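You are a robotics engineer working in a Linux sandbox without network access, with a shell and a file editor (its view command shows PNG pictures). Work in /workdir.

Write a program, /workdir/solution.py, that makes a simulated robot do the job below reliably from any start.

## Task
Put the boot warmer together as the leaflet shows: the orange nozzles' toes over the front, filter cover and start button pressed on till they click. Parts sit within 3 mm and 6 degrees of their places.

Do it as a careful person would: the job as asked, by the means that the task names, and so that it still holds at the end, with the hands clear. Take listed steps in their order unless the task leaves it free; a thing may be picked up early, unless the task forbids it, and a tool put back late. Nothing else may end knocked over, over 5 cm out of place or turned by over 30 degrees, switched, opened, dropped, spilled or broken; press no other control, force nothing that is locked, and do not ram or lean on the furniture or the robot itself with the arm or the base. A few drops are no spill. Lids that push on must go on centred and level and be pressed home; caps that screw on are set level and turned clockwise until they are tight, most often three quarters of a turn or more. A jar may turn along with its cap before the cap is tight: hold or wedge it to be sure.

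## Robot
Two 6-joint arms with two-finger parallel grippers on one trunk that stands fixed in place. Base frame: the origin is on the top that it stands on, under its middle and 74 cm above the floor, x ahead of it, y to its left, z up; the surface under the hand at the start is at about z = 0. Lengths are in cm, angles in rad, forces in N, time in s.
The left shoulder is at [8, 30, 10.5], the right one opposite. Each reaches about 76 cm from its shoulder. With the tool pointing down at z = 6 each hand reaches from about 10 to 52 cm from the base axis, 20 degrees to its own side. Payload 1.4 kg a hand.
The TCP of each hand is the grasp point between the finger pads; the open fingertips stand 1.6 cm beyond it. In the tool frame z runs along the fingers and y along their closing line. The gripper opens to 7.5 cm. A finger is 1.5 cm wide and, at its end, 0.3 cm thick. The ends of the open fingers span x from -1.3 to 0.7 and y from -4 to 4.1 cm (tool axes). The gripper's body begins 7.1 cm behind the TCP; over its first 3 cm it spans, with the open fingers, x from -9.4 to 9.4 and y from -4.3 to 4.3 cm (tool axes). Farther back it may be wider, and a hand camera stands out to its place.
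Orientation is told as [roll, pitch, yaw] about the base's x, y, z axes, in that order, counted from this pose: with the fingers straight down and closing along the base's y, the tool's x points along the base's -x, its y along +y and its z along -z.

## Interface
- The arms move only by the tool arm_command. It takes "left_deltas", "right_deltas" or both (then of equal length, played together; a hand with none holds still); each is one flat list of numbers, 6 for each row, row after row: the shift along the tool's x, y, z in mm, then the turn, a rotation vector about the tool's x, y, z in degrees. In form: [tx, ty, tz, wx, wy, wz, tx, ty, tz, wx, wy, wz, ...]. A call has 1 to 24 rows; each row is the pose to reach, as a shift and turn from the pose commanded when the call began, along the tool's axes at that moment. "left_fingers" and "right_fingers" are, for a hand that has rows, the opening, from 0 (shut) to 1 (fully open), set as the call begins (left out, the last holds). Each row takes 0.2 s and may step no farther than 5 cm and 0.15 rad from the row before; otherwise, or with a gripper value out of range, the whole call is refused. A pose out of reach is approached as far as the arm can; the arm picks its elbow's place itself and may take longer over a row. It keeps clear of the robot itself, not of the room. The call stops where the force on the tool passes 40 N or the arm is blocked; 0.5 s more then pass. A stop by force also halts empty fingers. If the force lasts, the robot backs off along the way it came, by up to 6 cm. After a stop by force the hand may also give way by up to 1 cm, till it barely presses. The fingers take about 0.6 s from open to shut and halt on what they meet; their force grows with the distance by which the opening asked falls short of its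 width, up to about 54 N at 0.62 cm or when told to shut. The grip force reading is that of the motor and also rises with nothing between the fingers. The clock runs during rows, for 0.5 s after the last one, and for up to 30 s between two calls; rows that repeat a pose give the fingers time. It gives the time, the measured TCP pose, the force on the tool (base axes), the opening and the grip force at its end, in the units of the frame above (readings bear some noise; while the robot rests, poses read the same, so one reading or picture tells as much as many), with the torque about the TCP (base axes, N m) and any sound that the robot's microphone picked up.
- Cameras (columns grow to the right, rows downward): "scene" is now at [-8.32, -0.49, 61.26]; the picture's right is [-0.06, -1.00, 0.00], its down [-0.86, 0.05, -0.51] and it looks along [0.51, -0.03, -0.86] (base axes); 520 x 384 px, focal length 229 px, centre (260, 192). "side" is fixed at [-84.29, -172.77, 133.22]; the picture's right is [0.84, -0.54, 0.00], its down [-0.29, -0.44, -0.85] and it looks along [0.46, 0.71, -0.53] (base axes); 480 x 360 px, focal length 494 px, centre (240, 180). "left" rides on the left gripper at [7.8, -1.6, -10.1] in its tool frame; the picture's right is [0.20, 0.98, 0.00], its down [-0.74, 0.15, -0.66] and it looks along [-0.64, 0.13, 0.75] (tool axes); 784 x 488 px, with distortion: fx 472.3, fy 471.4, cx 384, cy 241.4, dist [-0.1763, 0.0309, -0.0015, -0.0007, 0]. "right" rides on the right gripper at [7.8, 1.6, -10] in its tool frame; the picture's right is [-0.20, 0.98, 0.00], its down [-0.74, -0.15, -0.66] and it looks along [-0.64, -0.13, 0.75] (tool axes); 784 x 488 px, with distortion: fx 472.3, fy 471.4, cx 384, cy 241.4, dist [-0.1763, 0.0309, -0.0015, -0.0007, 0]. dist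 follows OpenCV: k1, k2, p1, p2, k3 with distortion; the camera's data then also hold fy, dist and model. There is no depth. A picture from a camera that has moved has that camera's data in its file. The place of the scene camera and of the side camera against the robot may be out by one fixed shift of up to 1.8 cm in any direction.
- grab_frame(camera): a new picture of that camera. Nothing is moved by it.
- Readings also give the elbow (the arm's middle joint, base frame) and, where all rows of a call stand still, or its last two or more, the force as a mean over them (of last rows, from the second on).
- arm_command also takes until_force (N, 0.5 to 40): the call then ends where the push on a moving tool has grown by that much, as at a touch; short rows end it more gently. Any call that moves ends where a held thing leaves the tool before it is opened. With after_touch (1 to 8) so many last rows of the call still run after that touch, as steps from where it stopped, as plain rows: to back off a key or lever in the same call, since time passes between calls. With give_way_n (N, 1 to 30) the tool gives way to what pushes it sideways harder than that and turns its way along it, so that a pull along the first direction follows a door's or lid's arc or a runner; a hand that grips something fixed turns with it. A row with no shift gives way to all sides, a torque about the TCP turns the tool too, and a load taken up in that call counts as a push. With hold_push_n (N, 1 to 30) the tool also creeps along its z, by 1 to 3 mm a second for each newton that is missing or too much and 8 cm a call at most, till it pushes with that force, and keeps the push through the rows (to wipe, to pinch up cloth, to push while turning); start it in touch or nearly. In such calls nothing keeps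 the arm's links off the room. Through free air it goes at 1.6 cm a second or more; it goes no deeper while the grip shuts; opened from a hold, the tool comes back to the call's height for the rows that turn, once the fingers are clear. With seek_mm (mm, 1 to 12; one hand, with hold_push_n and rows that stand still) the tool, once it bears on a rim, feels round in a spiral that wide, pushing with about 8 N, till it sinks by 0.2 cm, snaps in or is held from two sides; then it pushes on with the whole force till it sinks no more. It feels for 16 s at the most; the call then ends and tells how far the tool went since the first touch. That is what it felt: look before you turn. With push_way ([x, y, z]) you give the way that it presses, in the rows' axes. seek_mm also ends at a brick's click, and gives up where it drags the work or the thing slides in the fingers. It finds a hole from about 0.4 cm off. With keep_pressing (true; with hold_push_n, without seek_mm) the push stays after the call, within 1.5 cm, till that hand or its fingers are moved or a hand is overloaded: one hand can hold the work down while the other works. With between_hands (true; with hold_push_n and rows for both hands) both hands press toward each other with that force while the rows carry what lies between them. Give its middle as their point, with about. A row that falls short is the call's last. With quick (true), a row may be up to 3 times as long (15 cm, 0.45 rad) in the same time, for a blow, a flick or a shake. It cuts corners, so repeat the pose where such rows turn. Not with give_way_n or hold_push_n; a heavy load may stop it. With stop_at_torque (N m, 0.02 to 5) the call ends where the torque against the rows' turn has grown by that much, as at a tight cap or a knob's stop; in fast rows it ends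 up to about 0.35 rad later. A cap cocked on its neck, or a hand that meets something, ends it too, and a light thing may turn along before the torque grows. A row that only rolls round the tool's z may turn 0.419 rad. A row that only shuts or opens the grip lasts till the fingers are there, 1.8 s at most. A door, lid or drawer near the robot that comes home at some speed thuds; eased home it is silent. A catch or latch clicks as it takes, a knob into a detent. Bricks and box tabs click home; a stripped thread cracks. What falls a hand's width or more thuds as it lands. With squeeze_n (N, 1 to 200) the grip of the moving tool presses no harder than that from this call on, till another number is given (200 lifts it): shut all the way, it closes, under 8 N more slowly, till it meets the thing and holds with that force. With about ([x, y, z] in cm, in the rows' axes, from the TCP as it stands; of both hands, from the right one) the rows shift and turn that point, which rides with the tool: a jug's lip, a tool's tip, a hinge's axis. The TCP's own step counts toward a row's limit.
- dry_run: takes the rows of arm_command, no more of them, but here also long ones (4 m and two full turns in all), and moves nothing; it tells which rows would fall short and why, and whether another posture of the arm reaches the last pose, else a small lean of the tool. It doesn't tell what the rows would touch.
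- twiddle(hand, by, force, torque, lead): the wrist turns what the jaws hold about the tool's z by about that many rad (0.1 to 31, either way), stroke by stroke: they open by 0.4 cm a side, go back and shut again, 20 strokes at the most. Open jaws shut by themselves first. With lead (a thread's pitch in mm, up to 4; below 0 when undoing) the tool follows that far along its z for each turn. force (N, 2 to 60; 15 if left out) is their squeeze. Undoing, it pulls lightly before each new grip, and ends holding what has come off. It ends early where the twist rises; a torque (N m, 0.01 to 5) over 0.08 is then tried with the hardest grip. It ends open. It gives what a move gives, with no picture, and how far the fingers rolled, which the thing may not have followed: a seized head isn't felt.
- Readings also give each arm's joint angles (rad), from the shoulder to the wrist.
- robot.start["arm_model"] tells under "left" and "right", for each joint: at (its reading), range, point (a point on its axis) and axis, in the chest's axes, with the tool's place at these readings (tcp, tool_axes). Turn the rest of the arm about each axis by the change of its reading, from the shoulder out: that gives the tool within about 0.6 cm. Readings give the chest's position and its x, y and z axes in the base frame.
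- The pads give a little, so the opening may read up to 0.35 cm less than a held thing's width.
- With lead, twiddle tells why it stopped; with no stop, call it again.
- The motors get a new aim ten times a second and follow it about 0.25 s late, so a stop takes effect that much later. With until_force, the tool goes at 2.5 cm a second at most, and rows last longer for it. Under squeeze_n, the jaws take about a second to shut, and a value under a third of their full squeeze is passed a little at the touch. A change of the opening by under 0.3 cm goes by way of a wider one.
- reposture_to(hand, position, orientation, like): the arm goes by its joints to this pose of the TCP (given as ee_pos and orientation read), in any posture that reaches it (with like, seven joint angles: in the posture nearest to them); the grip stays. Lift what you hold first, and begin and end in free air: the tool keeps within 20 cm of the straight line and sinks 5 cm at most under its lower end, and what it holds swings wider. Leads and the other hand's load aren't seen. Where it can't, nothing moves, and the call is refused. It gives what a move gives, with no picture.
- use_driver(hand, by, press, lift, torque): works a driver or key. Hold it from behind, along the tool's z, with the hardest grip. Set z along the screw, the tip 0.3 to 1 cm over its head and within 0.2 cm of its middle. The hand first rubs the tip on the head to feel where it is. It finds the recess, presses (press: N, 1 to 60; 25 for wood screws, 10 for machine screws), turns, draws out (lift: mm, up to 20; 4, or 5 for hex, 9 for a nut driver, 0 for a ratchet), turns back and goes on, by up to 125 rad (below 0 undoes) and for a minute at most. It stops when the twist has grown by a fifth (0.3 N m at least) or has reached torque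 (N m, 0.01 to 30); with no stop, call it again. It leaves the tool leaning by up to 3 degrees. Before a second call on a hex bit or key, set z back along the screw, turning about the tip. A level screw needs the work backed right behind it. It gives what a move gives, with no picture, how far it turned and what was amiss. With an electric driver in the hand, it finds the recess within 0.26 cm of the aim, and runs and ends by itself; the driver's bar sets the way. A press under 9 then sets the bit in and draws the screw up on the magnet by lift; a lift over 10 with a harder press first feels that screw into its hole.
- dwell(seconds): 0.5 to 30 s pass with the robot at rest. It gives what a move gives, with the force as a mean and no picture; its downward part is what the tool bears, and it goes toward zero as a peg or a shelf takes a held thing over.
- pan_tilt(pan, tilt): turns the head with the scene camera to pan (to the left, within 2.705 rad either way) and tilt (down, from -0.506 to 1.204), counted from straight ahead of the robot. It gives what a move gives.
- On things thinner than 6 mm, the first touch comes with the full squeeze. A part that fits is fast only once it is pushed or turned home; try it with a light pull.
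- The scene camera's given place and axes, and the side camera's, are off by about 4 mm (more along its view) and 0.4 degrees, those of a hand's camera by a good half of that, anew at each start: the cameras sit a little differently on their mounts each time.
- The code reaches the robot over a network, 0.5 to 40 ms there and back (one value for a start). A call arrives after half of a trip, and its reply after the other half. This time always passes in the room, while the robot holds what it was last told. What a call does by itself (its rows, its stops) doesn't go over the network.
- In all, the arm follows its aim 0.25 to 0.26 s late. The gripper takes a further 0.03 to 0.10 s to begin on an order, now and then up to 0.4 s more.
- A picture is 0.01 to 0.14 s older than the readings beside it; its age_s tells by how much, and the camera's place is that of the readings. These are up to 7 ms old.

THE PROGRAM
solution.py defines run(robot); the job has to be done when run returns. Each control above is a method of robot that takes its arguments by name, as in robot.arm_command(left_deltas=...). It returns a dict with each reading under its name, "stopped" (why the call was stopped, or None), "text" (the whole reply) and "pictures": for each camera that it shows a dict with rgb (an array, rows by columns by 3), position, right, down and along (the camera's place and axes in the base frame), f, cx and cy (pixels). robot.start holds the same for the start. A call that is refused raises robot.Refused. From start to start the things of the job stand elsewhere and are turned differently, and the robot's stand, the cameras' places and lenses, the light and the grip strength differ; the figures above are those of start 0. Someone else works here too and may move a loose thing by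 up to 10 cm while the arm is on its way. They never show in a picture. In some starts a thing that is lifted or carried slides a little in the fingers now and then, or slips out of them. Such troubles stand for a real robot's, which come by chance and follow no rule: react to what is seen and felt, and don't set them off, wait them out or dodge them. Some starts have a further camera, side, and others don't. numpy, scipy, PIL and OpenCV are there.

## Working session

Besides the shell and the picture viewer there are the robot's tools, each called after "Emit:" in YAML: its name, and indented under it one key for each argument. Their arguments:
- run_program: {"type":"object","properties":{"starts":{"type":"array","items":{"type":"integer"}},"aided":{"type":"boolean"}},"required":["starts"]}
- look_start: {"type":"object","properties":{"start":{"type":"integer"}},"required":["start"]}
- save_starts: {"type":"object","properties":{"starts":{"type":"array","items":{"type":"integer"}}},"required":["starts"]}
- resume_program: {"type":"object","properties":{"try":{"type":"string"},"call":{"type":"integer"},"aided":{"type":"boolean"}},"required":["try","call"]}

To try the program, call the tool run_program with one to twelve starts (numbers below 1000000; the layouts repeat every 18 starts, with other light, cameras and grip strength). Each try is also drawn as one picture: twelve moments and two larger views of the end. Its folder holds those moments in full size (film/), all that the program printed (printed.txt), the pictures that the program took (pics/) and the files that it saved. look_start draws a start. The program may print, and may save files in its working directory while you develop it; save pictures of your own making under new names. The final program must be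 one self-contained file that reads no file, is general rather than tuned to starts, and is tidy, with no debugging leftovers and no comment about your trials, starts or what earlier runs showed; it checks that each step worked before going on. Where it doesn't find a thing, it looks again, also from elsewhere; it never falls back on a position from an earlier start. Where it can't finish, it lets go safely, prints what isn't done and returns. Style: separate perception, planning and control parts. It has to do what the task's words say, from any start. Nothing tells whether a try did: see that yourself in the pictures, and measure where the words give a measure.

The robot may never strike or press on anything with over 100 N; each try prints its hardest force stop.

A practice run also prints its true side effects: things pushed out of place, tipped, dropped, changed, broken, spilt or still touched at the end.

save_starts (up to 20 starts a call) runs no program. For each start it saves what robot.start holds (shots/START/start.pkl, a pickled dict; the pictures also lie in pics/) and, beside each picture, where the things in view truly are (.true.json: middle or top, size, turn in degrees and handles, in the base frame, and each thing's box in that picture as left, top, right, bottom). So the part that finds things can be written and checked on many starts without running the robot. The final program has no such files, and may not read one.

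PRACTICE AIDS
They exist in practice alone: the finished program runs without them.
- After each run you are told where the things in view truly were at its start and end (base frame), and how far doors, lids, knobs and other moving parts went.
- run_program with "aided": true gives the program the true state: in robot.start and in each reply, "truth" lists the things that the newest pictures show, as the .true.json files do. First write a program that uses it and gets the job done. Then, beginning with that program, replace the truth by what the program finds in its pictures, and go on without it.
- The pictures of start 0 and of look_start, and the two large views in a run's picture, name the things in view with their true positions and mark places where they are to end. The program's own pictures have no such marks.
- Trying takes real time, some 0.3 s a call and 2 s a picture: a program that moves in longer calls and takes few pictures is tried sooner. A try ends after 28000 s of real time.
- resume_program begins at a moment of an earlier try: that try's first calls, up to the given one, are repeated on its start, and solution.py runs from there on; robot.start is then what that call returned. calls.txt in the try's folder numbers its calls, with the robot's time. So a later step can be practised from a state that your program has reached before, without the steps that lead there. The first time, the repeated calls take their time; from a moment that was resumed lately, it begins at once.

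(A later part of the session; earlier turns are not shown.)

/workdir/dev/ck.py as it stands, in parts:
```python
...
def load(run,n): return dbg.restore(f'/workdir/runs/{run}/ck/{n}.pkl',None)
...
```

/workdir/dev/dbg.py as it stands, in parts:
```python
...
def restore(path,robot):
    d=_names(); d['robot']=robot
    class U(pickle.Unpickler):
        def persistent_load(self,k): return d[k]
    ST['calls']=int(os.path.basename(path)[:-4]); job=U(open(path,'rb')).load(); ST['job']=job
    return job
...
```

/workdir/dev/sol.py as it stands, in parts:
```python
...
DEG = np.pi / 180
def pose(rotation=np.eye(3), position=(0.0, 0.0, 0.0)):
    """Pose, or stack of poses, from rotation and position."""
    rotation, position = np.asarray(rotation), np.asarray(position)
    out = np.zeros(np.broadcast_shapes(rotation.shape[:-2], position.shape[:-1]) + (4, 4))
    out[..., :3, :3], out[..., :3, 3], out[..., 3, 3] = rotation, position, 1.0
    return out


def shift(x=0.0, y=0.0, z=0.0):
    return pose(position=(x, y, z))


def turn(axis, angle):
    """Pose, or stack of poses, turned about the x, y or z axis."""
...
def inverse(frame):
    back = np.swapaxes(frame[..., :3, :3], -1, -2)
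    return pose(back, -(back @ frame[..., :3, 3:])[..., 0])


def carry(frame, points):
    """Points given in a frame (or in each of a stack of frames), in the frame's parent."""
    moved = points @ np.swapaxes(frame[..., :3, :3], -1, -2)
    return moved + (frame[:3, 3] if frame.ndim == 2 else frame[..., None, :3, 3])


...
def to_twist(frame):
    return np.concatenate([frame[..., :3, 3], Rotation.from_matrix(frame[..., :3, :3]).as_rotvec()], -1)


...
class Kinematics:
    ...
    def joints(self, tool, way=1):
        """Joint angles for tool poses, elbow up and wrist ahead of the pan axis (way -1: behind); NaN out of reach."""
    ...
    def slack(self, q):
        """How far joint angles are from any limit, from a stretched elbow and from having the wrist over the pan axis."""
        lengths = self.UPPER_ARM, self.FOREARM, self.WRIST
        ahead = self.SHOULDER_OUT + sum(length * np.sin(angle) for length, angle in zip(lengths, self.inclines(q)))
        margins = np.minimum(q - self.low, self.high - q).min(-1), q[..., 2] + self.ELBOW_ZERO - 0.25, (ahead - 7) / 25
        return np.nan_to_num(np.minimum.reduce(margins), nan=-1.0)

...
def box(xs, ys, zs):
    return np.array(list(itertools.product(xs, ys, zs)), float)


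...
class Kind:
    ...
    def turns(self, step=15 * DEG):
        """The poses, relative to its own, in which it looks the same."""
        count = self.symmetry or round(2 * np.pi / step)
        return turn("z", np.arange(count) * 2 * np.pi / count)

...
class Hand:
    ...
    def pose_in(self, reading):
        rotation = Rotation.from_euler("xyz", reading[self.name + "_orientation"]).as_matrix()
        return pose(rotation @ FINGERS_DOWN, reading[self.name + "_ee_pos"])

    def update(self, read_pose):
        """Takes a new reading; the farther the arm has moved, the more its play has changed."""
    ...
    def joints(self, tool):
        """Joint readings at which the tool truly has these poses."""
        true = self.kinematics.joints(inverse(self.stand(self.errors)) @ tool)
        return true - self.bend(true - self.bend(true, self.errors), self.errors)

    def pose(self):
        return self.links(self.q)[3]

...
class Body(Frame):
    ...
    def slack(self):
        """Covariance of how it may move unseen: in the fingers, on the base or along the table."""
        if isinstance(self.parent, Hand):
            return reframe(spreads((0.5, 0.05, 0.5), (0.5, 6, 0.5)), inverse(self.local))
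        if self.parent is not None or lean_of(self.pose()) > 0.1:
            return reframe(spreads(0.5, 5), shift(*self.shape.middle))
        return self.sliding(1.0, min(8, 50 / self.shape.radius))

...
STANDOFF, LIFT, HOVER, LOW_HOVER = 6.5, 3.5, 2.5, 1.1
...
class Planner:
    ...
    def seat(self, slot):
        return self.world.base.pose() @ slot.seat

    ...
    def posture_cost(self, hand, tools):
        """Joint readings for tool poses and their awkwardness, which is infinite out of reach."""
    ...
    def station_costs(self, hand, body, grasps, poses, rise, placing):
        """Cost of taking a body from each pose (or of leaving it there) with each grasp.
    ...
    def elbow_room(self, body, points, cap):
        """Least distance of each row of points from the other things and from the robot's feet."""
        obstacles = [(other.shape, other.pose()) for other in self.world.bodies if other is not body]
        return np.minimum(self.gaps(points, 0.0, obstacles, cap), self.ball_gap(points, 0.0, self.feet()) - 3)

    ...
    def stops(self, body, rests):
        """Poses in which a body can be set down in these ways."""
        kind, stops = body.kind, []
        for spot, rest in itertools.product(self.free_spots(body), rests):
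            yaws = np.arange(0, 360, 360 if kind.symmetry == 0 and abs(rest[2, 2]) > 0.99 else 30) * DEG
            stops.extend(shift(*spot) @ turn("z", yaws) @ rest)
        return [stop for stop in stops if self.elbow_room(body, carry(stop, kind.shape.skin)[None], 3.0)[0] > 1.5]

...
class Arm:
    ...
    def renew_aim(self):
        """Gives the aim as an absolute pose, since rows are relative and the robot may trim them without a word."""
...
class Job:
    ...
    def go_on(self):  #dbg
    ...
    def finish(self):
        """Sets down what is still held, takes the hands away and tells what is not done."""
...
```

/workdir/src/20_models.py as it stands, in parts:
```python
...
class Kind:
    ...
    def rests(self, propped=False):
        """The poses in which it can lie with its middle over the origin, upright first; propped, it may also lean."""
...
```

Emit:
run_program:
  starts: [247]
  aided: true

```text
start 247: the program ran to its end; ended at 869 s after 517 calls; force stops 0; side effects: none; picture: runs/039_start247/film.png
truly, at the start (base frame, cm): boot warmer base middle [30.8, -4.4, 3.6], turned -90.0 degrees; drip pan middle [19.9, 17.7, 0.8], turned 0.0 degrees; long grey tube middle [41.6, 37.1, 5.2], turned 133.0 degrees; long grey tube middle [28.7, 40.9, 5.2], turned 74.0 degrees; long grey tube middle [44.4, -12.3, 5.2], turned 164.0 degrees; long grey tube middle [9.3, -6.1, 5.2], turned -50.0 degrees; short black tube middle [39.3, 19.2, 3.7], turned -120.0 degrees; orange boot nozzle middle [22.5, 24.6, 3.2], turned -94.0 degrees; teal glove nozzle middle [35.4, 26.9, 3.4], turned -86.0 degrees; short black tube middle [4.2, -16.1, 3.7], turned -73.0 degrees; orange boot nozzle middle [38.4, -29.0, 3.2], turned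 105.0 degrees; teal glove nozzle middle [27.7, -23.9, 3.4], turned 97.0 degrees; air filter middle [14.8, -15.9, 1.6], turned -109.0 degrees; cedar cartridge middle [25.8, -38.1, 1.6], turned -52.0 degrees; filter cover middle [16.4, -46.3, 1.9], turned 83.0 degrees; start button middle [29.6, 26.5, 0.9], turned -13.0 degrees
truly, at the end (base frame, cm): boot warmer base middle [30.8, -4.4, 3.6], turned -90.0 degrees; drip pan middle [35.0, -4.3, 5.8], turned -90.0 degrees; long grey tube middle [35.0, -0.9, 10.6], turned 58.0 degrees; long grey tube middle [35.1, 6.4, 10.6], turned -2.0 degrees; long grey tube middle [35.0, -15.2, 10.6], turned 163.0 degrees; long grey tube middle [35.0, -8.0, 10.6], turned -78.0 degrees; short black tube middle [35.0, -15.2, 17.6], turned -109.0 degrees; orange boot nozzle middle [33.7, -15.2, 22.6], turned -90.0 degrees; teal glove nozzle middle [35.0, -7.9, 17.3], turned -110.0 degrees; short black tube middle [35.0, 6.4, 17.6], turned -119.0 degrees; orange boot nozzle middle [33.7, 6.3, 22.6], turned -90.0 degrees; teal glove nozzle middle [35.0, -0.8, 17.3], turned 94.0 degrees; air filter middle [26.1, 4.7, 6.6], turned -45.0 degrees; cedar cartridge middle [25.9, 0.4, 6.6], turned 30.0 degrees; filter cover middle [26.0, 2.6, 6.9], turned -89.0 degrees; start button middle [25.8, -13.9, 5.9], turned -77.0 degrees
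The boot warmer is put together.
```

```bash
cd /workdir; ls runs/039_start247/ck | sort -n | head -5; head -60 runs/039_start247/log.txt | cut -c1-170 | grep -n -E "CHECK|TRANSFER|SETB|FOUND|n0"; head -34 runs/038_start247/calls.txt; tail -3 runs/039_start247/log.txt | cut -c1-200; grep TRANSFER runs/039_start247/log.txt | tail -2
```

```text
4.pkl
49.pkl
78.pkl
117.pkl
150.pkl
5:CHECKPOINT 4
7:#6 9 l n0 [33.8  43.6  38.43] lag [-0.15  0.07 -0.06] [ 0.3  0.2 -0.1] F [-2  0 -1] o7.5 g0   
9:#8 13 r n0 [ 34.01 -43.43  38.44] lag [ 0.06  0.05 -0.04] [-0.   0.2  0.1] F [1 1 1] o7.5 g0   
11:FOUND base[30.9 -4.5  3.4]t0 leafl[59.7 -6.5 12.5]t0 pan[19.9 17.7  0.8]t0 teal[ 27.7 -24.    3.4]t0 teal[35.5 27.   3.4]t0 cedar[ 25.8 -38.3   1.6]t0 orang[ 38.4 -29.1  
19:#17 42 r n0 [ 34.61 -43.24  37.78] lag [ 0.09  0.02 -0.04] [ 0.4  0.  -0. ] F [1 0 0] o7.5 g0   
27:#25 59 l n0 [33.04 43.28 39.59] lag [-0.02 -0.04 -0.29] [ 0.1  0.7 -0.1] F [0 0 3] o7.5 g0   
28:TRANSFER drip pan left at [19.9 17.6 -0. ] -> slot [35.  -4.5  5. ] lean 0 tilt 30 wide 6.7 cost 3.4 real 82s
55:CHECKPOINT 49
57:#51 102 l n0 [33.23 43.37 39.72] lag [ 0.02  0.03 -0.16] [0.1 0.3 0.2] F [ 0  0 -2] o6.73 g0   
59:FOUND cover[ 16.6 -46.5   1.9]t0 MISSING []
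60:TRANSFER air filter left at [ 14.8 -16.2   0. ] -> slot [26.   4.6  5.4] lean 0 tilt 20 wide 5.4 cost 0.1 real 160s
1 1.0 s arm_command
2 3.1 s arm_command
3 4.0 s arm_command
4 6.3 s arm_command
5 8.9 s arm_command
6 9.6 s reposture_to
7 12.1 s arm_command
8 12.9 s reposture_to
9 12.9 s grab_frame
10 23.8 s arm_command
11 23.8 s grab_frame
12 29.2 s arm_command
13 29.2 s grab_frame
14 34.6 s arm_command
15 34.7 s grab_frame
16 41.4 s arm_command
17 42.1 s reposture_to
18 46.1 s arm_command
19 46.1 s grab_frame
20 50.0 s arm_command
21 50.0 s grab_frame
22 53.4 s arm_command
23 53.4 s grab_frame
24 58.6 s arm_command
25 59.3 s reposture_to
26 66.3 s arm_command
27 66.3 s grab_frame
28 68.4 s arm_command
29 68.4 s grab_frame
30 71.8 s arm_command
31 75.5 s arm_command
32 76.3 s reposture_to
33 76.3 s grab_frame
34 82.8 s arm_command
#515 868 r n16 [ 34.44 -43.43  37.64] lag [-0.13  0.02 -0.13] [0.  0.2 0.1] F [ 1 -3  6] o7.5 g0   
#516 868 r n0 [ 34.44 -43.48  37.58] lag [-0.13 -0.03 -0.18] [ 0.   0.4 -0.2] F [3 1 2] o7.5 g0   
#517 LOOK 172 scene base:0.93/0.3 pan:0.72/0.7 cover:0.98/1.0 grey:0.95/0.4 grey:0.96/0.4 grey:0.96/0.4 orang:0.84/1.0 grey:0.95/0.4 orang:0.93/1.0 black:0.99/0.4 black:0.97/0.4 teal:0.93/1.0 teal:0.9
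TRANSFER orange nozzle right at [ 37.2 -29.5  -0. ] -> table [17.2 -1.1  0. ] lean 0 tilt 10 wide 5.7 cost 3.8 real 1611s
TRANSFER orange nozzle left at [17.1 -1.3  0. ] -> slot [35.1  6.3 19.9] lean 0 tilt 50 wide 5.7 cost 0.8 real 1693s
```

```bash
ps aux --sort=-%cpu | head -8 | cut -c1-200; uptime; free -m; df -h /workdir | tail -1; cd /workdir; grep TRANSFER runs/039_start247/log.txt | sed 's/.*real//' | tr '\n' ' '; echo; grep TRANSFER runs/037_start246/log.txt | sed 's/.*real//' | tr '\n' ' '; du -sh runs
```

```text
USER       PID %CPU %MEM    VSZ   RSS TTY      STAT START   TIME COMMAND
root         1  0.4  0.3  67264 15268 ?        S<Ll Dec23   5:18 /process_api --firecracker-init --addr 0.0.0.0:2024 --max-ws-buffer-size 32768 --block-local-connections --log-vsock-port 5002 --contro
root      9059  0.3  0.0      0     0 ?        I    05:14   1:53 [kdamond.0]
root     15391  0.1  0.0      0     0 ?        I    13:19   0:00 [kworker/0:1-virtio_vsock]
root     15380  0.0  0.0      0     0 ?        I    13:12   0:00 [kworker/1:2-cgroup_pidlist_destroy]
root     15207  0.0  0.0      0     0 ?        I    12:45   0:00 [kworker/1:1-virtio_vsock]
root     15056  0.0  0.0      0     0 ?        I    12:16   0:01 [kworker/0:0-cgroup_pidlist_destroy]
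 13:20:30 up 18:34,  0 users,  load average: 0.02, 0.07, 0.18
               total        used        free      shared  buff/cache   available
Mem:            3984         385        3499          13         378        3599
Swap:              0           0           0
/dev/vda        252G   18G   64G  22% /
 82s  160s  272s  407s  544s  686s  767s  847s  920s  1001s  1089s  1176s  1262s  1339s  1432s  1502s  1611s  1693s 
 184s  250s  346s  432s  548s  697s  777s  846s  928s  1078s  1146s  1276s  1346s  1435s  1531s  1596s 14G	runs
```

```bash
cd /workdir && cat > dev/exp.py <<'E'
def experiment(robot):
    job=dbg.restore('/workdir/runs/039_start247/ck/4.pkl',robot)
    r=robot.dwell(seconds=0.5)
    for hand,arm in job.arms.items():
        hand.update(hand.pose_in(r)); hand.opening=r[hand.name+'_opening']; arm.aim=hand.read_pose; arm.renew_aim()
    job.MOST_ROUNDS=2
    try: job.go_on()
    except Impasse as e: print(e)
    job.finish()
E
```

```text
(no output)
```

Emit:
resume_program:
  try: "038_start247"
  call: 32
  aided: true

```text
start 247: the program ran to its end; ended at 169 s after 45 calls; force stops 0; side effects: none; picture: runs/040_start247/film.png
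truly, at the start (base frame, cm): boot warmer base middle [30.8, -4.4, 3.6], turned -90.0 degrees; drip pan middle [19.9, 17.7, 0.8], turned 0.0 degrees; long grey tube middle [41.6, 37.1, 5.2], turned 133.0 degrees; long grey tube middle [28.7, 40.9, 5.2], turned 74.0 degrees; long grey tube middle [44.4, -12.3, 5.2], turned 164.0 degrees; long grey tube middle [9.3, -6.1, 5.2], turned -50.0 degrees; short black tube middle [39.3, 19.2, 3.7], turned -120.0 degrees; orange boot nozzle middle [22.5, 24.6, 3.2], turned -94.0 degrees; teal glove nozzle middle [35.4, 26.9, 3.4], turned -86.0 degrees; short black tube middle [4.2, -16.1, 3.7], turned -73.0 degrees; orange boot nozzle middle [38.4, -29.0, 3.2], turned 105.0 degrees; teal glove nozzle middle [27.7, -23.9, 3.4], turned 97.0 degrees; air filter middle [14.8, -15.9, 1.6], turned -109.0 degrees; cedar cartridge middle [25.8, -38.1, 1.6], turned -52.0 degrees; filter cover middle [16.4, -46.3, 1.9], turned 83.0 degrees; start button middle [29.6, 26.5, 0.9], turned -13.0 degrees
truly, at the end (base frame, cm): boot warmer base middle [30.8, -4.4, 3.6], turned -90.0 degrees; drip pan middle [16.6, 1.2, 0.8], turned -90.0 degrees; long grey tube middle [41.6, 37.1, 5.2], turned 133.0 degrees; long grey tube middle [28.7, 40.9, 5.2], turned 74.0 degrees; long grey tube middle [44.4, -12.3, 5.2], turned 164.0 degrees; long grey tube middle [9.1, -6.0, 5.2], turned -48.0 degrees; short black tube middle [39.3, 19.2, 3.7], turned -120.0 degrees; orange boot nozzle middle [22.5, 24.6, 3.2], turned -94.0 degrees; teal glove nozzle middle [35.4, 26.9, 3.4], turned -86.0 degrees; short black tube middle [4.2, -16.1, 3.7], turned -73.0 degrees; orange boot nozzle middle [38.4, -29.0, 3.2], turned 105.0 degrees; teal glove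 nozzle middle [27.7, -23.9, 3.4], turned 97.0 degrees; air filter middle [14.8, -15.9, 1.6], turned -109.0 degrees; cedar cartridge middle [25.8, -38.1, 1.6], turned -52.0 degrees; filter cover middle [16.4, -46.3, 1.9], turned 83.0 degrees; start button middle [29.6, 26.5, 0.9], turned -13.0 degrees
Setback: the left arm cannot reach that far.
there were too many setbacks
Not done: drip pan, cedar cartridge, air filter, start button, filter cover, grey tube, grey tube, grey tube, grey tube, teal nozzle, teal nozzle, black tube, black tube, orange nozzle, orange nozzle.
```

```bash
cd /workdir && tail -32 runs/040_start247/log.txt | cut -c1-260; ls runs/040_start247/ck; cat dev/ck.py
```

```text
TRANSFER drip pan left at [15.3 17.7 -0. ] -> slot [34.9 -5.6  5. ] lean 0 tilt 20 wide 7.5 cost 0.7 real 154s
#24 132 l n17 [12.98 17.37  8.21] lag [ 0.22 -0.38  0.2 ] [-0.8  0.2 -0.1] F [1 0 1] o7.5 g0 {'fingers': 1.0}  
#25 LOOK 7 left fing:0.87/0.9 pan:0.97/0.6 base:0.93/0.2 orang:0.97/0.6 grey:0.96/0.4 teal:0.99/0.7 black:0.95/1.0 | err base[-0.06 -1.16 -0.12]t0/0.1
  pick moved 0.11 aside 0.48 back 2.5
#26 134 l n5 [13.71 17.77  4.24] lag [-0.02 -0.26  0.18] [-0.2  0.1  0. ] F [-1  0  0] o7.5 g0   
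#27 LOOK 8 left pan:0.97/0.7 base:0.96/0.1 orang:0.95/0.5 grey:0.96/0.3 teal:0.87/0.6 black:0.98/0.4 | err base[-0.07 -1.15 -0.12]t0/0.1
  pick moved 0.13 aside 0.29 back 0.0
#28 137 l n4 [14.91 17.94  1.9 ] lag [0.11 0.   0.16] [ 0.1 -0.4  0.1] F [-1 -1  1] o7.5 g0   
#29 138 l n2 [14.88 17.91  1.88] lag [0.15 0.22 0.16] [ 0.6 -0.6 -0.1] F [-2  2  0] o7.48 g0   
#30 138 l n2 [14.82 17.85  1.89] lag [0.13 0.37 0.17] [ 1.2 -0.9 -0.2] F [1 1 2] o7.48 g0   
#31 139 l n2 [14.83 17.57  1.86] lag [0.11 0.25 0.13] [ 0.9 -0.8 -0.2] F [-1  1  3] o7.5 g0   
#32 141 l n3 [14.77 17.64  1.85] lag [0.05 0.32 0.12] [ 1.  -0.6 -0.2] F [0 1 4] o5.56 g35 {'n': 40, 'fingers': 0.0}  
#33 142 l n4 [15.03 17.17  4.87] lag [ 0.28 -0.16 -0.39] [-0.2 -0.2  0.5] F [ 0 -1 -4] o5.56 g36   
#34 LOOK 9 left pan:0.91/0.6 base:0.91/0.2 orang:0.96/0.2 grey:0.92/0.8 teal:1.00/0.2 | err base[-0.08 -1.15 -0.12]t0/0.1 pan[-0.2  -1.17  0.01]t7/7.0
#35 148 l n18 [34.63 -5.36 11.54] lag [-0.27 -0.01 -0.04] [0.5 0.1 0.2] F [-10  10  -6] o5.55 g35   
#36 LOOK 10 left pan:0.91/0.6 base:0.98/0.2 grey:0.85/0.3 orang:0.78/0.2 air:0.93/0.7 | err base[-0.05 -1.14 -0.12]t0/0.1 pan[-0.09 -1.21 -0.04]t4/3.6
SETBACK the left arm cannot reach that far
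CHECKPOINT 36
#37 150 l n3 [34.53 -5.5  11.59] lag [-0.24 -0.06  0.  ] [ 0.4 -0.   0.2] F [-1  1 -2] o5.55 g35 {'n': 40, 'fingers': 0.0}  
#38 LOOK 11 scene base:0.90/0.6 pan:0.94/0.9 grey:0.81/1.0 black:0.84/1.0 grey:0.84/0.7 cover:0.97/0.7 orang:0.87/0.3 grey:0.67/0.1 orang:0.94/1.0 teal:0.99/1.0 air:0.93/1.0 cedar:0.96/1.0 | err base[ 0.04 -1.13 -0.12]t0/0.1 pan[-0.08 -1.16 -0.01]t4/3.7
FOUND butto[29.6 25.4  0.9]t0 cover[ 16.5 -47.5   1.9]t0 MISSING []
IMPASSE there is no place for the drip pan
#39 154 l n13 [16.35  0.14  5.2 ] lag [-0.18  0.02 -0.17] [ 0.3  0.6 -0. ] F [ 2 -3  0] o5.55 g35   
#40 LOOK 12 left pan:0.93/0.6? base:0.86/0.4 grey:1.00/0.2 grey:0.88/0.3 air:0.92/0.2 | err base[ 0.02 -1.13 -0.12]t0/0.1 pan[ 0.09 -1.2  -0.03]t1/0.8
#41 156 l n5 [16.46  0.02  3.11] lag [-0.08 -0.02  0.04] [-0.3  0.4 -0.1] F [ 1 -1  0] o5.55 g35   
#42 158 l n3 [16.47  0.25  2.28] lag [-0.09  0.09  0.15] [-0.2  0.3 -0. ] F [1 0 0] o5.55 g35   
#43 158 l n2 [16.51  0.11  1.89] lag [-0.06  0.06  0.33] [-0.2  0.2  0. ] F [ 0 -1  3] o5.55 g35   
#44 160 l n3 [16.57  0.05  1.88] lag [0.   0.   0.31] [-0.5  0.   0.1] F [0 0 1] o6.95 g0 {'fingers': 0.92}  
#45 162 l n7 [16.42  1.11  7.78] lag [-0.05  0.06 -0.22] [0.1 0.2 0.1] F [ 1  0 -1] o6.95 g0   
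#46 LOOK 13 left pan:0.96/0.6 base:0.85/0.4 grey:0.92/0.1 grey:0.93/0.8 air:0.88/0.9 | err base[ 0.05 -1.05 -0.12]t0/0.1
#47 168 l n22 [32.97 42.38 39.68] lag [-0.08 -0.02 -0.2 ] [0.3 0.2 0.3] F [ 1 -1  2] o6.95 g0   
#48 169 l n0 [33.02 42.4  39.65] lag [-0.03  0.   -0.23] [0.2 0.3 0.3] F [-1  0 -2] o6.95 g0   
36.pkl
6.pkl
import os; os.environ['NOSAVE']='1'
import sol,dbg,pickle,cv2,numpy as np,time,sys
from sol import *
dbg.G.update(vars(sol)); dbg.LOG[0]=open('/dev/null','w')
def load(run,n): return dbg.restore(f'/workdir/runs/{run}/ck/{n}.pkl',None)
def show(W):
    for b in W.bodies: print(b.kind.name,np.round(b.middle(),1),round(np.degrees(lean_of(b.pose()))),'lost'*bool(b.lost),'seated'*b.seated,end='; ')
    print([np.round(h.column()[0,:3],1) for h in W.hands])
```

```bash
cd /workdir && grep -n "class Hand" -A95 src/30_perception.py src/10_geometry.py | cut -d- -f3- | head -140; grep -n "class Kinematics" -A80 src/10_geometry.py | cut -d- -f2-
```

```text
src/30_perception.py:152:class Hand:
    """Where an arm truly is: its readings, corrected by its estimated errors."""

    OFFSET, SAG, STAND, PLAY = (slice(6 * i, 6 * i + 6) for i in range(4))
    PLAY_NOISE = np.diag(np.array([0.13, 0.13, 0.16, 0.22, 0.28, 0.22]) * DEG) ** 2

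    def __init__(self, name, start, estimator):
        self.name, self.estimator = name, estimator
        self.kinematics = Kinematics(start["arm_model"][name], np.array(start["chest position"]))
        self.errors = np.zeros(24)
        self.errors[self.SAG] = np.array([0, 0.07, 0.15, 0.45, 1.0, 0]) * DEG
        self.block = estimator.enrol(self, 24)
        self.read_pose = self.pose_in(start)
        self.q = self.kinematics.joints(self.read_pose)
        self.opening, self.held = FULL_OPENING, None
        self.barred = []  # joint readings that the robot would not take
        estimator.stir(self.block, self.first_covariance())
        self.camera = HandCamera(self, inverse(self.read_pose) @ Picture(start["pictures"][name]).stated_pose)

    def first_covariance(self):
        """The joints may be far out, but together they leave the fingertips near their readings."""
        sigmas = np.r_[np.full(6, 3.0 * DEG), np.array([0, 0.05, 0.1, 0.3, 0.8, 0]) * DEG,
                       np.full(3, 1.5), np.full(3, 0.7 * DEG), np.sqrt(np.diag(self.PLAY_NOISE))]
        covariance = np.diag(sigmas ** 2)
        x, y, _ = self.kinematics.origin
        for azimuth, distance in itertools.product((-0.8, 0.0, 0.8), (25, 42)):
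            spot = shift(x + distance * np.cos(azimuth), y + distance * np.sin(azimuth), 8)
            rates = self.rates(self.kinematics.joints(spot @ hand_pose(azimuth, 0.3)))
            rates = (adjoint(inverse(spot)) @ rates)[:3]
            link = covariance @ rates.T
            covariance -= link @ np.linalg.solve(rates @ link + 2.5 ** 2 * np.eye(3), link.T)
        return covariance

    def doubt(self):
        """Opens the estimate of its errors to revision."""
        self.estimator.stir(self.block, 0.15 * self.first_covariance())

    def pose_in(self, reading):
        rotation = Rotation.from_euler("xyz", reading[self.name + "_orientation"]).as_matrix()
        return pose(rotation @ FINGERS_DOWN, reading[self.name + "_ee_pos"])

    def update(self, read_pose):
        """Takes a new reading; the farther the arm has moved, the more its play has changed."""
        q = max((self.kinematics.joints(read_pose, way) for way in (1, -1)), key=self.kinematics.slack)
        travel = np.abs(q - self.q).max()
        if travel > 0.003:
            keep = 0.85 * np.exp(-travel / 0.4)
            self.errors[self.PLAY] *= keep
            self.estimator.stir(slice(self.block.stop - 6, self.block.stop), (1 - keep ** 2) * self.PLAY_NOISE, keep)
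        self.read_pose, self.q = read_pose, q

    def bend(self, q, errors):
        return errors[..., self.OFFSET] + errors[..., self.PLAY] + errors[..., self.SAG] * self.kinematics.gravity_torque(q)

    def stand(self, errors):
        return shift(*self.kinematics.origin) @ from_twist(errors[..., self.STAND]) @ shift(*-self.kinematics.origin)

    def links(self, q, errors=None):
        """True frames of the links at these joint readings; the error of the stand spares the upper arm."""
        errors = self.errors if errors is None else errors
        upper, *others = self.kinematics.links(q + self.bend(q, errors))
        return [upper] + [self.stand(errors) @ link for link in others]

    def joints(self, tool):
        """Joint readings at which the tool truly has these poses."""
        true = self.kinematics.joints(inverse(self.stand(self.errors)) @ tool)
        return true - self.bend(true - self.bend(true, self.errors), self.errors)

    def pose(self):
        return self.links(self.q)[3]

    def rates(self, q):
        changed = self.links(q, self.errors + 1e-5 * np.eye(24))[3]
        return to_twist(changed @ inverse(self.links(q)[3])).T / 1e-5

    def jacobian(self):
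        jacobian = np.zeros((6, len(self.estimator)))
        jacobian[:, self.block] = self.rates(self.q)
        return jacobian

    def correct(self, step):
        self.errors += step

    def balls(self, q):
        """Centres of the balls that cover the arm and its camera, and their radii."""
        links = self.links(q)
        centres = [carry(link, balls[:, :3]) for link, balls in zip(links, LINK_BALLS)]
        centres.append(carry(links[3], self.camera.local[None, :3, 3]))
        return np.concatenate(centres, -2), np.r_[np.vstack(LINK_BALLS)[:, 3], CAMERA_RADIUS]

    def fist(self, q):
        """Centre and radius of a ball that covers the fingers."""
        return carry(self.links(q)[3], np.array([[-1.5, 0, -3.0]])), np.array([5.5])

    def column(self):
        """Balls that cover the arm's fixed column."""

src/30_perception.py:286:class HandCamera(Frame):
    def __init__(self, hand, mount):
        super().__init__(hand.estimator)
        self.name, self.mount = hand.name, mount
        self.attach(hand, mount, spreads(0.2, 0.25))

    def take(self, picture):
        self.parent.update(picture.stated_pose @ inverse(self.mount))


class SceneCamera(Frame):
    """The head's camera: off by a fixed shift in the room and by a twist on its mount."""

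    def __init__(self, estimator):
        super().__init__(estimator)
        self.name, self.stated = "scene", np.eye(4)
        self.attach(Frame(estimator), np.eye(4), spreads((0.35, 0.35, 0.6), 0.4))
        self.parent.loosen(spreads(0.8, 0.0))

    def take(self, picture):
        self.local = picture.stated_pose @ inverse(self.stated) @ self.local
        self.stated = picture.stated_pose


class Finger:
    """A finger, which may hide things."""

    def __init__(self, hand, side):
        self.hand, self.shape, self.local = hand, FINGERS[side], shift(y=side * hand.opening / 2)

    def pose(self):
        return self.hand.pose() @ self.local


class Jaws:
    """A hand's fingers in the view of its camera, which tell how that camera sits."""

    def __init__(self, hand):
        self.shape, self.pose, self.jacobian = jaws_shape(hand.opening), hand.pose, hand.jacobian


class Plate(Frame):
    """The plate under an arm: a landmark that ties what the cameras see to the robot's own frame."""
102:class Kinematics:
    """One arm as its motors read it: pan, shoulder, elbow, wrist pitch, wrist yaw, roll."""

    SHOULDER_OUT, UPPER_ARM, FOREARM, WRIST, HAND, TCP_OFFSET = 2.0, 26.40, 25.22, 7.39, 16.63, 4.40
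    ELBOW_ZERO = -0.2402
    JOINTS = [0, 1, 3, 4, 5, 6]

    def __init__(self, model, chest):
        self.origin = np.array([*model["point"][0][:2], model["point"][1][2]]) + chest
        self.sense = np.sign(model["axis"][0][2])
        self.low, self.high = np.array(model["range"])[self.JOINTS].T

    def links(self, q):
        """Frames of the upper arm, forearm, wrist link and tool; z runs along each link."""
        pan = pose(position=self.origin) @ turn("z", self.sense * q[..., 0])
        upper = pan @ shift(x=self.SHOULDER_OUT) @ turn("y", q[..., 1])
        fore = upper @ shift(z=self.UPPER_ARM) @ turn("y", q[..., 2] + self.ELBOW_ZERO)
        wrist = fore @ shift(z=self.FOREARM) @ turn("y", q[..., 3] - self.ELBOW_ZERO)
        tool = (wrist @ shift(z=self.WRIST) @ turn("x", self.sense * (q[..., 4] - np.pi / 2))
                @ turn("z", self.sense * q[..., 5]) @ shift(self.TCP_OFFSET, 0, self.HAND))
        return upper, fore, wrist, tool

    def tool(self, q):
        return self.links(q)[3]

    def joints(self, tool, way=1):
        """Joint angles for tool poses, elbow up and wrist ahead of the pan axis (way -1: behind); NaN out of reach."""
        axes = tool[..., :3, :3]
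        wrist = tool[..., :3, 3] - axes @ [self.TCP_OFFSET, 0, self.HAND] - self.origin
        pan = np.arctan2(way * wrist[..., 1], way * wrist[..., 0])
        local = turn("z", -pan)[..., :3, :3] @ axes
        side = -np.arcsin(np.clip(local[..., 1, 2], -1, 1))
        pitch = np.arctan2(local[..., 0, 2], local[..., 2, 2]) % (2 * np.pi)
        roll = np.arctan2(local[..., 1, 0], local[..., 1, 1])
        out = way * norm(wrist[..., :2]) - self.SHOULDER_OUT - self.WRIST * np.sin(pitch)
        rise = wrist[..., 2] - self.WRIST * np.cos(pitch)
        a, b = self.UPPER_ARM, self.FOREARM
        cos_bend = (out ** 2 + rise ** 2 - a * a - b * b) / (2 * a * b)
        bend = np.arccos(np.where(np.abs(cos_bend) < 1, cos_bend, np.nan))
        shoulder = np.arctan2(out, rise) - np.arctan2(b * np.sin(bend), a + b * np.cos(bend))
        elbow = bend - self.ELBOW_ZERO
        return np.stack([self.sense * pan, shoulder, elbow, pitch - shoulder - elbow,
                         np.pi / 2 + self.sense * side, self.sense * roll], -1)

    def inclines(self, q):
        """Angles of the upper arm, the forearm and the wrist link from the vertical."""
        return q[..., 1], q[..., 1] + q[..., 2] + self.ELBOW_ZERO, q[..., 1] + q[..., 2] + q[..., 3]

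    def slack(self, q):
        """How far joint angles are from any limit, from a stretched elbow and from having the wrist over the pan axis."""
        lengths = self.UPPER_ARM, self.FOREARM, self.WRIST
        ahead = self.SHOULDER_OUT + sum(length * np.sin(angle) for length, angle in zip(lengths, self.inclines(q)))
        margins = np.minimum(q - self.low, self.high - q).min(-1), q[..., 2] + self.ELBOW_ZERO - 0.25, (ahead - 7) / 25
        return np.nan_to_num(np.minimum.reduce(margins), nan=-1.0)

    def gravity_torque(self, q):
        """Approximate torque of the arm's weight on each joint, in N m."""
        upper, fore, pitch = self.inclines(q)
        side = q[..., 4] - np.pi / 2
        wrist = (0.82 + 0.43 * np.cos(side)) * np.sin(pitch)
        elbow = wrist + 4.6 * np.sin(fore)
        return np.stack([0 * side, elbow + 7.6 * np.sin(upper), elbow, wrist,
                         0.43 * np.sin(side) * np.cos(pitch), 0 * side], -1)
```

```bash
cd /workdir/dev && cat > /tmp/a.py <<'E'
from ck import *
J=load('040_start247',36); W=J.world; T=J.transfer; h=T.hand; b=T.body; P=J.planner
print('q',h.q.round(2),'low',h.kinematics.low.round(2),'high',h.kinematics.high.round(2))
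print('grasp',dbg.tw(T.grasp.tool).round(2),'now',dbg.tw(inverse(b.local)).round(2))
print('diff',to_twist(b.local@T.grasp.tool).round(3))
print('facing',dbg.tw(T.facing).round(1))
slot=T.slot
for yaw in (0,180):
  for z in (0,1,2,3,4,5,6):
    tool=shift(z=z)@P.seat(slot)@turn('z',yaw*DEG)@inverse(b.local); q=h.joints(tool); print(yaw,z,q.round(2),h.kinematics.slack(q).round(2),P.posture_cost(h,tool[None])[1].round(2))
print('goal',dbg.tw(T.goal).round(1),dbg.tw(P.seat(slot)).round(1), dbg.tw(b.pose()).round(1))
print(slot.depth,slot.hurdle,slot.drop)
print(len(P.stops(b,b.kind.rests())))
E
PYTHONPATH=.:$PYTHONPATH python3 /tmp/a.py; grep -n "drip pan" -B2 -A14 ../src/20_models.py | head -80
```

```text
q [ 0.89  0.78  0.75  1.45  1.49 -0.75] low [-2.58 -1.54  0.03 -1.54  0.03 -2.06] high [3.02 2.06 3.05 1.54 3.11 2.06]
grasp [ -0.34   0.     1.89   0.   160.     0.  ] now [ -0.14  -0.     1.86  -0.01 171.46   0.82]
diff [ 0.2    0.001 -0.059  0.009 -0.2   -0.002]
facing [0. 0. 0. 0. 0. 0.]
0 0 [ 0.9   0.82  0.88  1.34  1.53 -0.74] 0.19 [0.17]
0 1 [ 0.9   0.82  0.82  1.39  1.53 -0.74] 0.15 [0.29]
0 2 [ 0.9   0.84  0.76  1.44  1.53 -0.74] 0.1 [0.51]
0 3 [ 0.9   0.86  0.69  1.49  1.53 -0.74] 0.04 [inf]
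0 4 [ 0.9   0.88  0.59  1.56  1.53 -0.74] -0.02 [inf]
0 5 [ 0.9   0.93  0.46  1.64  1.53 -0.74] -0.11 [inf]
0 6 [nan nan nan nan nan nan] -1.0 [inf]
180 0 [0.85 0.78 0.95 1.55 1.71 2.34] -0.28 [inf]
180 1 [0.85 0.78 0.9  1.6  1.71 2.34] -0.28 [inf]
180 2 [0.85 0.79 0.85 1.64 1.71 2.34] -0.28 [inf]
180 3 [0.85 0.8  0.78 1.69 1.71 2.34] -0.28 [inf]
180 4 [0.85 0.82 0.71 1.75 1.71 2.34] -0.28 [inf]
180 5 [0.85 0.85 0.62 1.81 1.71 2.34] -0.28 [inf]
180 6 [0.85 0.9  0.49 1.9  1.71 2.34] -0.36 [inf]
goal [ 34.9  -5.6   5.    0.    0.1 -90. ] [ 35.   -5.5   5.    0.    0.1 -89.9] [ 34.6  -5.7   9.7  -2.9  -2.8 -90. ]
2.2 0.0 0.0
41
317-BASE = Kind("base", base_shape(), 1, 1, (-0.04, 0.06, -0.71), aliases=ONE_PITCH_OFF)
318-LEAFLET = Kind("leaflet", leaflet_shape(), 1, 1, (0.03, -0.05, -0.05))
319:PAN = Kind("drip pan", pan_shape(), 1, 2, (-0.27, 0.40, -0.58),
320-           [Grip(0.0, 5.6, [(x, 0, 0.95) for x in (0, 1.5, -1.5, 3, -3)], 1.0, [(x, 0, 1.3) for x in np.linspace(-6, 6, 13)]),
321-            Grip(0.0, 0.25, [], 1.0, [(x, y, 1.4) for x in (0, 2, -2, 4, -4) for y in (2.675, -2.675)])],
322-           [UP, FLANK], aliases=ONE_PITCH_OFF)
323-CEDAR = Kind("cedar cartridge", plug_shape(1.2, 3.185), 1, 0, (0.31, -0.28, -0.72),
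324-             round_grip(1.2, (2.45, 1.6), 1.0), [SIDE], reversible=True)
325-FILTER = Kind("air filter", plug_shape(1.6, 3.15), 1, 0, (0.0, 0.0, 0.2),
326-              round_grip(1.6, (2.45, 1.6), 1.0), [SIDE], reversible=True)
327-BUTTON = Kind("start button", button_shape(), 1, 0, (0.97, -0.07, -0.88), round_grip(1.4, (0.95,), 1.0), [SIDE, UP])
328-COVER = Kind("filter cover", cover_shape(), 1, 2, (-0.03, 0.04, -0.25),
329-             [Grip(0.0, 5.28, [(0, 0, 2.3)], 0.0, [(x, 0, 3.2) for x in (-3, 0, 3)])], [UP, FLANK, SIDE])
330-GREY = Kind("grey tube", tube_shape(GREY_LENGTH), 4, 0, (-0.03, 0.02, -0.68),
331-            round_grip(BARREL, (6.3, 4.5), spares=(2.0, 3.2, 7.5)), [SIDE, UP])
332-BLACK = Kind("black tube", tube_shape(BLACK_LENGTH), 2, 0, (0.0, -0.01, -1.44),
333-             round_grip(BARREL, (3.5,), spares=(1.5, 4.6)), [SIDE, UP])
```

```bash
cd /workdir && sed -n 28,54p runs/039_start247/log.txt | cut -c1-250 | grep -E "LOOK|TRANS" | sed 's/LOOK.*|/LOOK/' ; for r in runs/03[4-7]*; do grep -o "pan\[[^]]*\]t[0-9]*/[0-9.]*" $r/log.txt | sed 's/.*\]t//' | head -4 | tr '\n' ' '; echo; done | head -40; cd dev; cat > /tmp/a.py <<'E'
from ck import *
J=load('040_start247',36); W=J.world; T=J.transfer; h=T.hand; b=T.body; P=J.planner
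grasp=replace(T.grasp,tool=inverse(b.local))
for k in range(6):
    t=time.time(); stops=P.stops(b,b.kind.rests()); goals=(np.array(stops)[:,None]@b.kind.turns()).reshape(-1,4,4)
    c=P.station_costs(h,b,[grasp],shift(z=0.7)@goals,LIFT,True)[0]
    print(len(stops),np.isfinite(c).sum(),c.min(),round(time.time()-t,2),{tuple(s[:2,3].tolist()) for s in stops})
t=time.time()
spots=box(np.arange(12,48,3.),np.arange(-42,43,3.),[0.])
poses=(pose(position=spots)[:,None]@turn('z',np.arange(0,360,30)*DEG)).reshape(-1,4,4)
room=P.elbow_room(b,carry(poses,b.shape.skin),3.0); print(len(b.shape.skin),(room>1.5).sum(),time.time()-t)
goals=poses[room>1.5]
c=P.station_costs(h,b,[grasp],shift(z=0.7)@goals,LIFT,True)[0]; print(np.isfinite(c).sum(),c.min(),time.time()-t)
print([dbg.tw(g).round(0)[[0,1,5]] for g in goals[np.isfinite(c)]])
E
PYTHONPATH=.:$PYTHONPATH python3 /tmp/a.py
```

```text
TRANSFER drip pan left at [19.9 17.6 -0. ] -> slot [35.  -4.5  5. ] lean 0 tilt 30 wide 6.7 cost 3.4 real 82s
#27 LOOK err base[-0.04 -0.15 -0.12]t0/0.1
#29 LOOK err base[-0.04 -0.18 -0.12]t0/0.1
#35 LOOK err base[-0.05 -0.18 -0.12]t0/0.1 pan[-0.18 -0.14  0.02]t4/4.1
#38 LOOK err base[-0.04 -0.18 -0.12]t0/0.1 pan[-0.05 -0.21 -0.02]t11/10.7
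#41 LOOK err base[-0.05 -0.21 -0.12]t0/0.1 pan[ 0.02 -0.15  0.04]t1/0.5
#46 LOOK err base[-0.02 -0.17 -0.12]t0/0.1 pan[-0.07 -0.19  0.03]t1/0.2
#49 LOOK err base[-0.01 -0.16 -0.12]t0/0.1
4/4.2 13/12.8 0/0.9 1/0.2 
1/1.3 0/0.2 0/0.3 0/0.2 
1/0.8 0/0.4 0/0.3 1/0.3 
0/0.6 1/0.9 1/0.2 1/0.6 
1/1.1 0/0.4 1/0.8 0/0.2 
1/0.6 1/0.7 0/0.2 0/0.1 
1/0.8 1/0.6 0/0.7 1/0.4 
1/1.1 0/0.5 0/0.1 0/0.1 
1/1.3 0/0.2 1/1.1 0/0.3 
0/0.2 0/0.3 0/0.2 0/0.5 

1/0.7 0/0.2 0/0.3 0/0.2 
1/0.8 1/0.7 1/0.3 1/1.2 
5/5.3 9/9.2 0/0.2 0/0.5 
1/0.7 1/0.4 1/0.1 1/0.2 
1/1.5 1/0.7 0/0.5 0/0.2 
1/1.5 0/0.5 0/0.2 0/0.1 
1/1.1 0/0.2 0/0.2 0/0.3 
1/0.8 1/0.8 1/0.7 0/0.1 
1/1.1 1/0.7 1/0.5 0/0.1 
1/1.3 0/0.5 0/0.2 1/0.6 
0/0.2 1/0.9 1/0.5 0/0.1 
0/0.7 1/1.1 0/0.5 1/0.5 
1/1.4 1/0.5 1/0.4 0/0.3 
1/1.0 1/0.5 0/0.2 0/0.2 
1/0.9 0/0.1 0/0.5 0/0.2 
1/0.9 0/0.5 0/0.2 1/0.3 
1/1.4 0/0.5 0/0.2 0/0.3 
0/0.5 0/0.5 0/0.3 1/0.2 
1/1.0 0/0.4 0/0.3 1/0.4 
1/1.3 0/0.1 0/0.3 1/0.4 
41 0 inf 0.18 {(35.32450018504814, 42.39), (37.11, -42.67549981495186), (14.22, 1.4328367550024033e-16), (38.17549981495186, -42.39), (38.17549981495186, -41.61), (37.89, -41.32450018504814), (36.82450018504814, -42.39), (36.67549981495186, 41.61), (15.78, -4.7761225166746774e-17), (46.5, -41.28), (37.11, -41.32450018504814), (37.5, -42.0), (15.0, 5.849063152381245e-33), (46.89, -41.17549981495186), (36.82450018504814, -41.61), (46.5, -40.5), (47.28, -40.5), (45.72, -40.5), (46.11, -41.17549981495186), (15.78, 9.0), (46.11, -39.82450018504814), (29.61, 17.175499814951863), (15.0, 0.0), (46.5, -39.72), (37.89, -42.67549981495186), (37.5, -42.78)}
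48 2 1.5280926932612138 0.2 {(35.32450018504814, -42.39), (45.0, -42.0), (44.22, -42.0), (36.0, -42.0), (36.39, -41.32450018504814), (44.61, 26.324500185048137), (45.39, 26.324500185048137), (45.78, 27.0), (16.5, 0.0), (35.61, -41.32450018504814), (15.72, 1.4328367550024033e-16), (45.0, -41.22), (16.5, -1.7547189457143733e-32), (45.39, -42.67549981495186), (44.61, -42.67549981495186), (45.0, -42.78), (36.0, -42.78), (45.39, 27.675499814951863), (36.39, -42.67549981495186), (15.78, 9.0), (45.78, -42.0), (36.67549981495186, -41.61), (29.61, 17.175499814951863), (16.5, 5.849063152381245e-33), (45.39, -41.32450018504814), (44.61, -41.32450018504814), (17.28, -4.7761225166746774e-17)}
44 2 1.5400305904772595 0.22 {(37.11, -42.67549981495186), (38.17549981495186, -42.39), (38.17549981495186, -41.61), (37.89, -41.32450018504814), (36.82450018504814, -42.39), (17.28, 1.5), (46.5, -41.28), (37.11, -41.32450018504814), (37.5, -42.0), (45.39, 26.175499814951863), (46.89, -41.17549981495186), (36.82450018504814, -41.61), (46.5, -40.5), (47.28, -40.5), (45.72, -40.5), (46.11, -41.17549981495186), (46.11, -39.82450018504814), (29.61, 17.175499814951863), (45.78, 25.5), (44.61, 24.824500185048137), (46.5, -39.72), (37.89, -42.67549981495186), (37.5, -42.78), (16.5, 1.5), (44.61, 26.175499814951863), (15.72, 1.5000000000000002)}
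40 2 1.5400305904772595 0.2 {(47.17549981495186, -35.61), (46.89, 27.675499814951863), (39.0, -42.78), (46.11, 27.675499814951863), (39.67549981495186, -42.39), (46.5, -36.0), (47.28, -36.0), (45.72, -36.0), (39.39, -42.67549981495186), (38.61, -42.67549981495186), (17.28, 1.5), (15.78, 10.5), (46.11, -35.32450018504814), (38.32450018504814, -42.39), (46.89, 26.324500185048137), (46.5, -35.22), (45.72, 27.0), (47.28, 27.0), (39.0, -42.0), (46.11, 26.324500185048137), (46.5, -36.78), (38.32450018504814, -41.61), (29.61, 17.175499814951863), (39.39, -41.32450018504814), (38.61, -41.32450018504814), (46.89, -36.67549981495186), (16.5, 1.5), (15.72, 1.5000000000000002)}
47 2 1.5280926932612138 0.18 {(37.11, -42.67549981495186), (46.89, 27.675499814951863), (38.17549981495186, -42.39), (46.11, 27.675499814951863), (16.5, 0.0), (15.72, 1.4328367550024033e-16), (38.17549981495186, -41.61), (37.89, -41.32450018504814), (36.82450018504814, -42.39), (46.5, -41.28), (16.5, -1.7547189457143733e-32), (37.11, -41.32450018504814), (37.5, -42.0), (46.89, 26.324500185048137), (46.89, -41.17549981495186), (36.82450018504814, -41.61), (47.28, 27.0), (45.72, 27.0), (46.5, -40.5), (47.28, -40.5), (45.72, -40.5), (46.11, -41.17549981495186), (46.11, 26.324500185048137), (15.78, 9.0), (46.11, -39.82450018504814), (29.61, 17.175499814951863), (16.5, 5.849063152381245e-33), (37.89, -42.67549981495186), (46.5, -39.72), (37.5, -42.78), (17.28, -4.7761225166746774e-17)}
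44 0 inf 0.19 {(37.11, -42.67549981495186), (14.22, 1.4328367550024033e-16), (38.17549981495186, -42.39), (38.17549981495186, -41.61), (37.89, -41.32450018504814), (46.89, 26.175499814951863), (47.28, 25.5), (45.72, 25.5), (36.82450018504814, -42.39), (46.11, 24.824500185048137), (46.11, 26.175499814951863), (15.78, -4.7761225166746774e-17), (46.5, -41.28), (37.11, -41.32450018504814), (37.5, -42.0), (15.0, 5.849063152381245e-33), (46.89, -41.17549981495186), (36.82450018504814, -41.61), (46.5, -40.5), (47.28, -40.5), (45.72, -40.5), (46.11, -41.17549981495186), (15.78, 9.0), (46.11, -39.82450018504814), (29.61, 17.175499814951863), (15.0, 0.0), (46.5, -39.72), (37.89, -42.67549981495186), (37.5, -42.78)}
24 51 0.1320204734802246
6 0.06423909368291907 0.15291094779968262
[array([18., 36., 90.]), array([18., 39., 90.]), array([18., 42., 90.]), array([ 18.,  42., 120.]), array([ 18.,  42., -60.]), array([ 45.,   6., -90.])]
```

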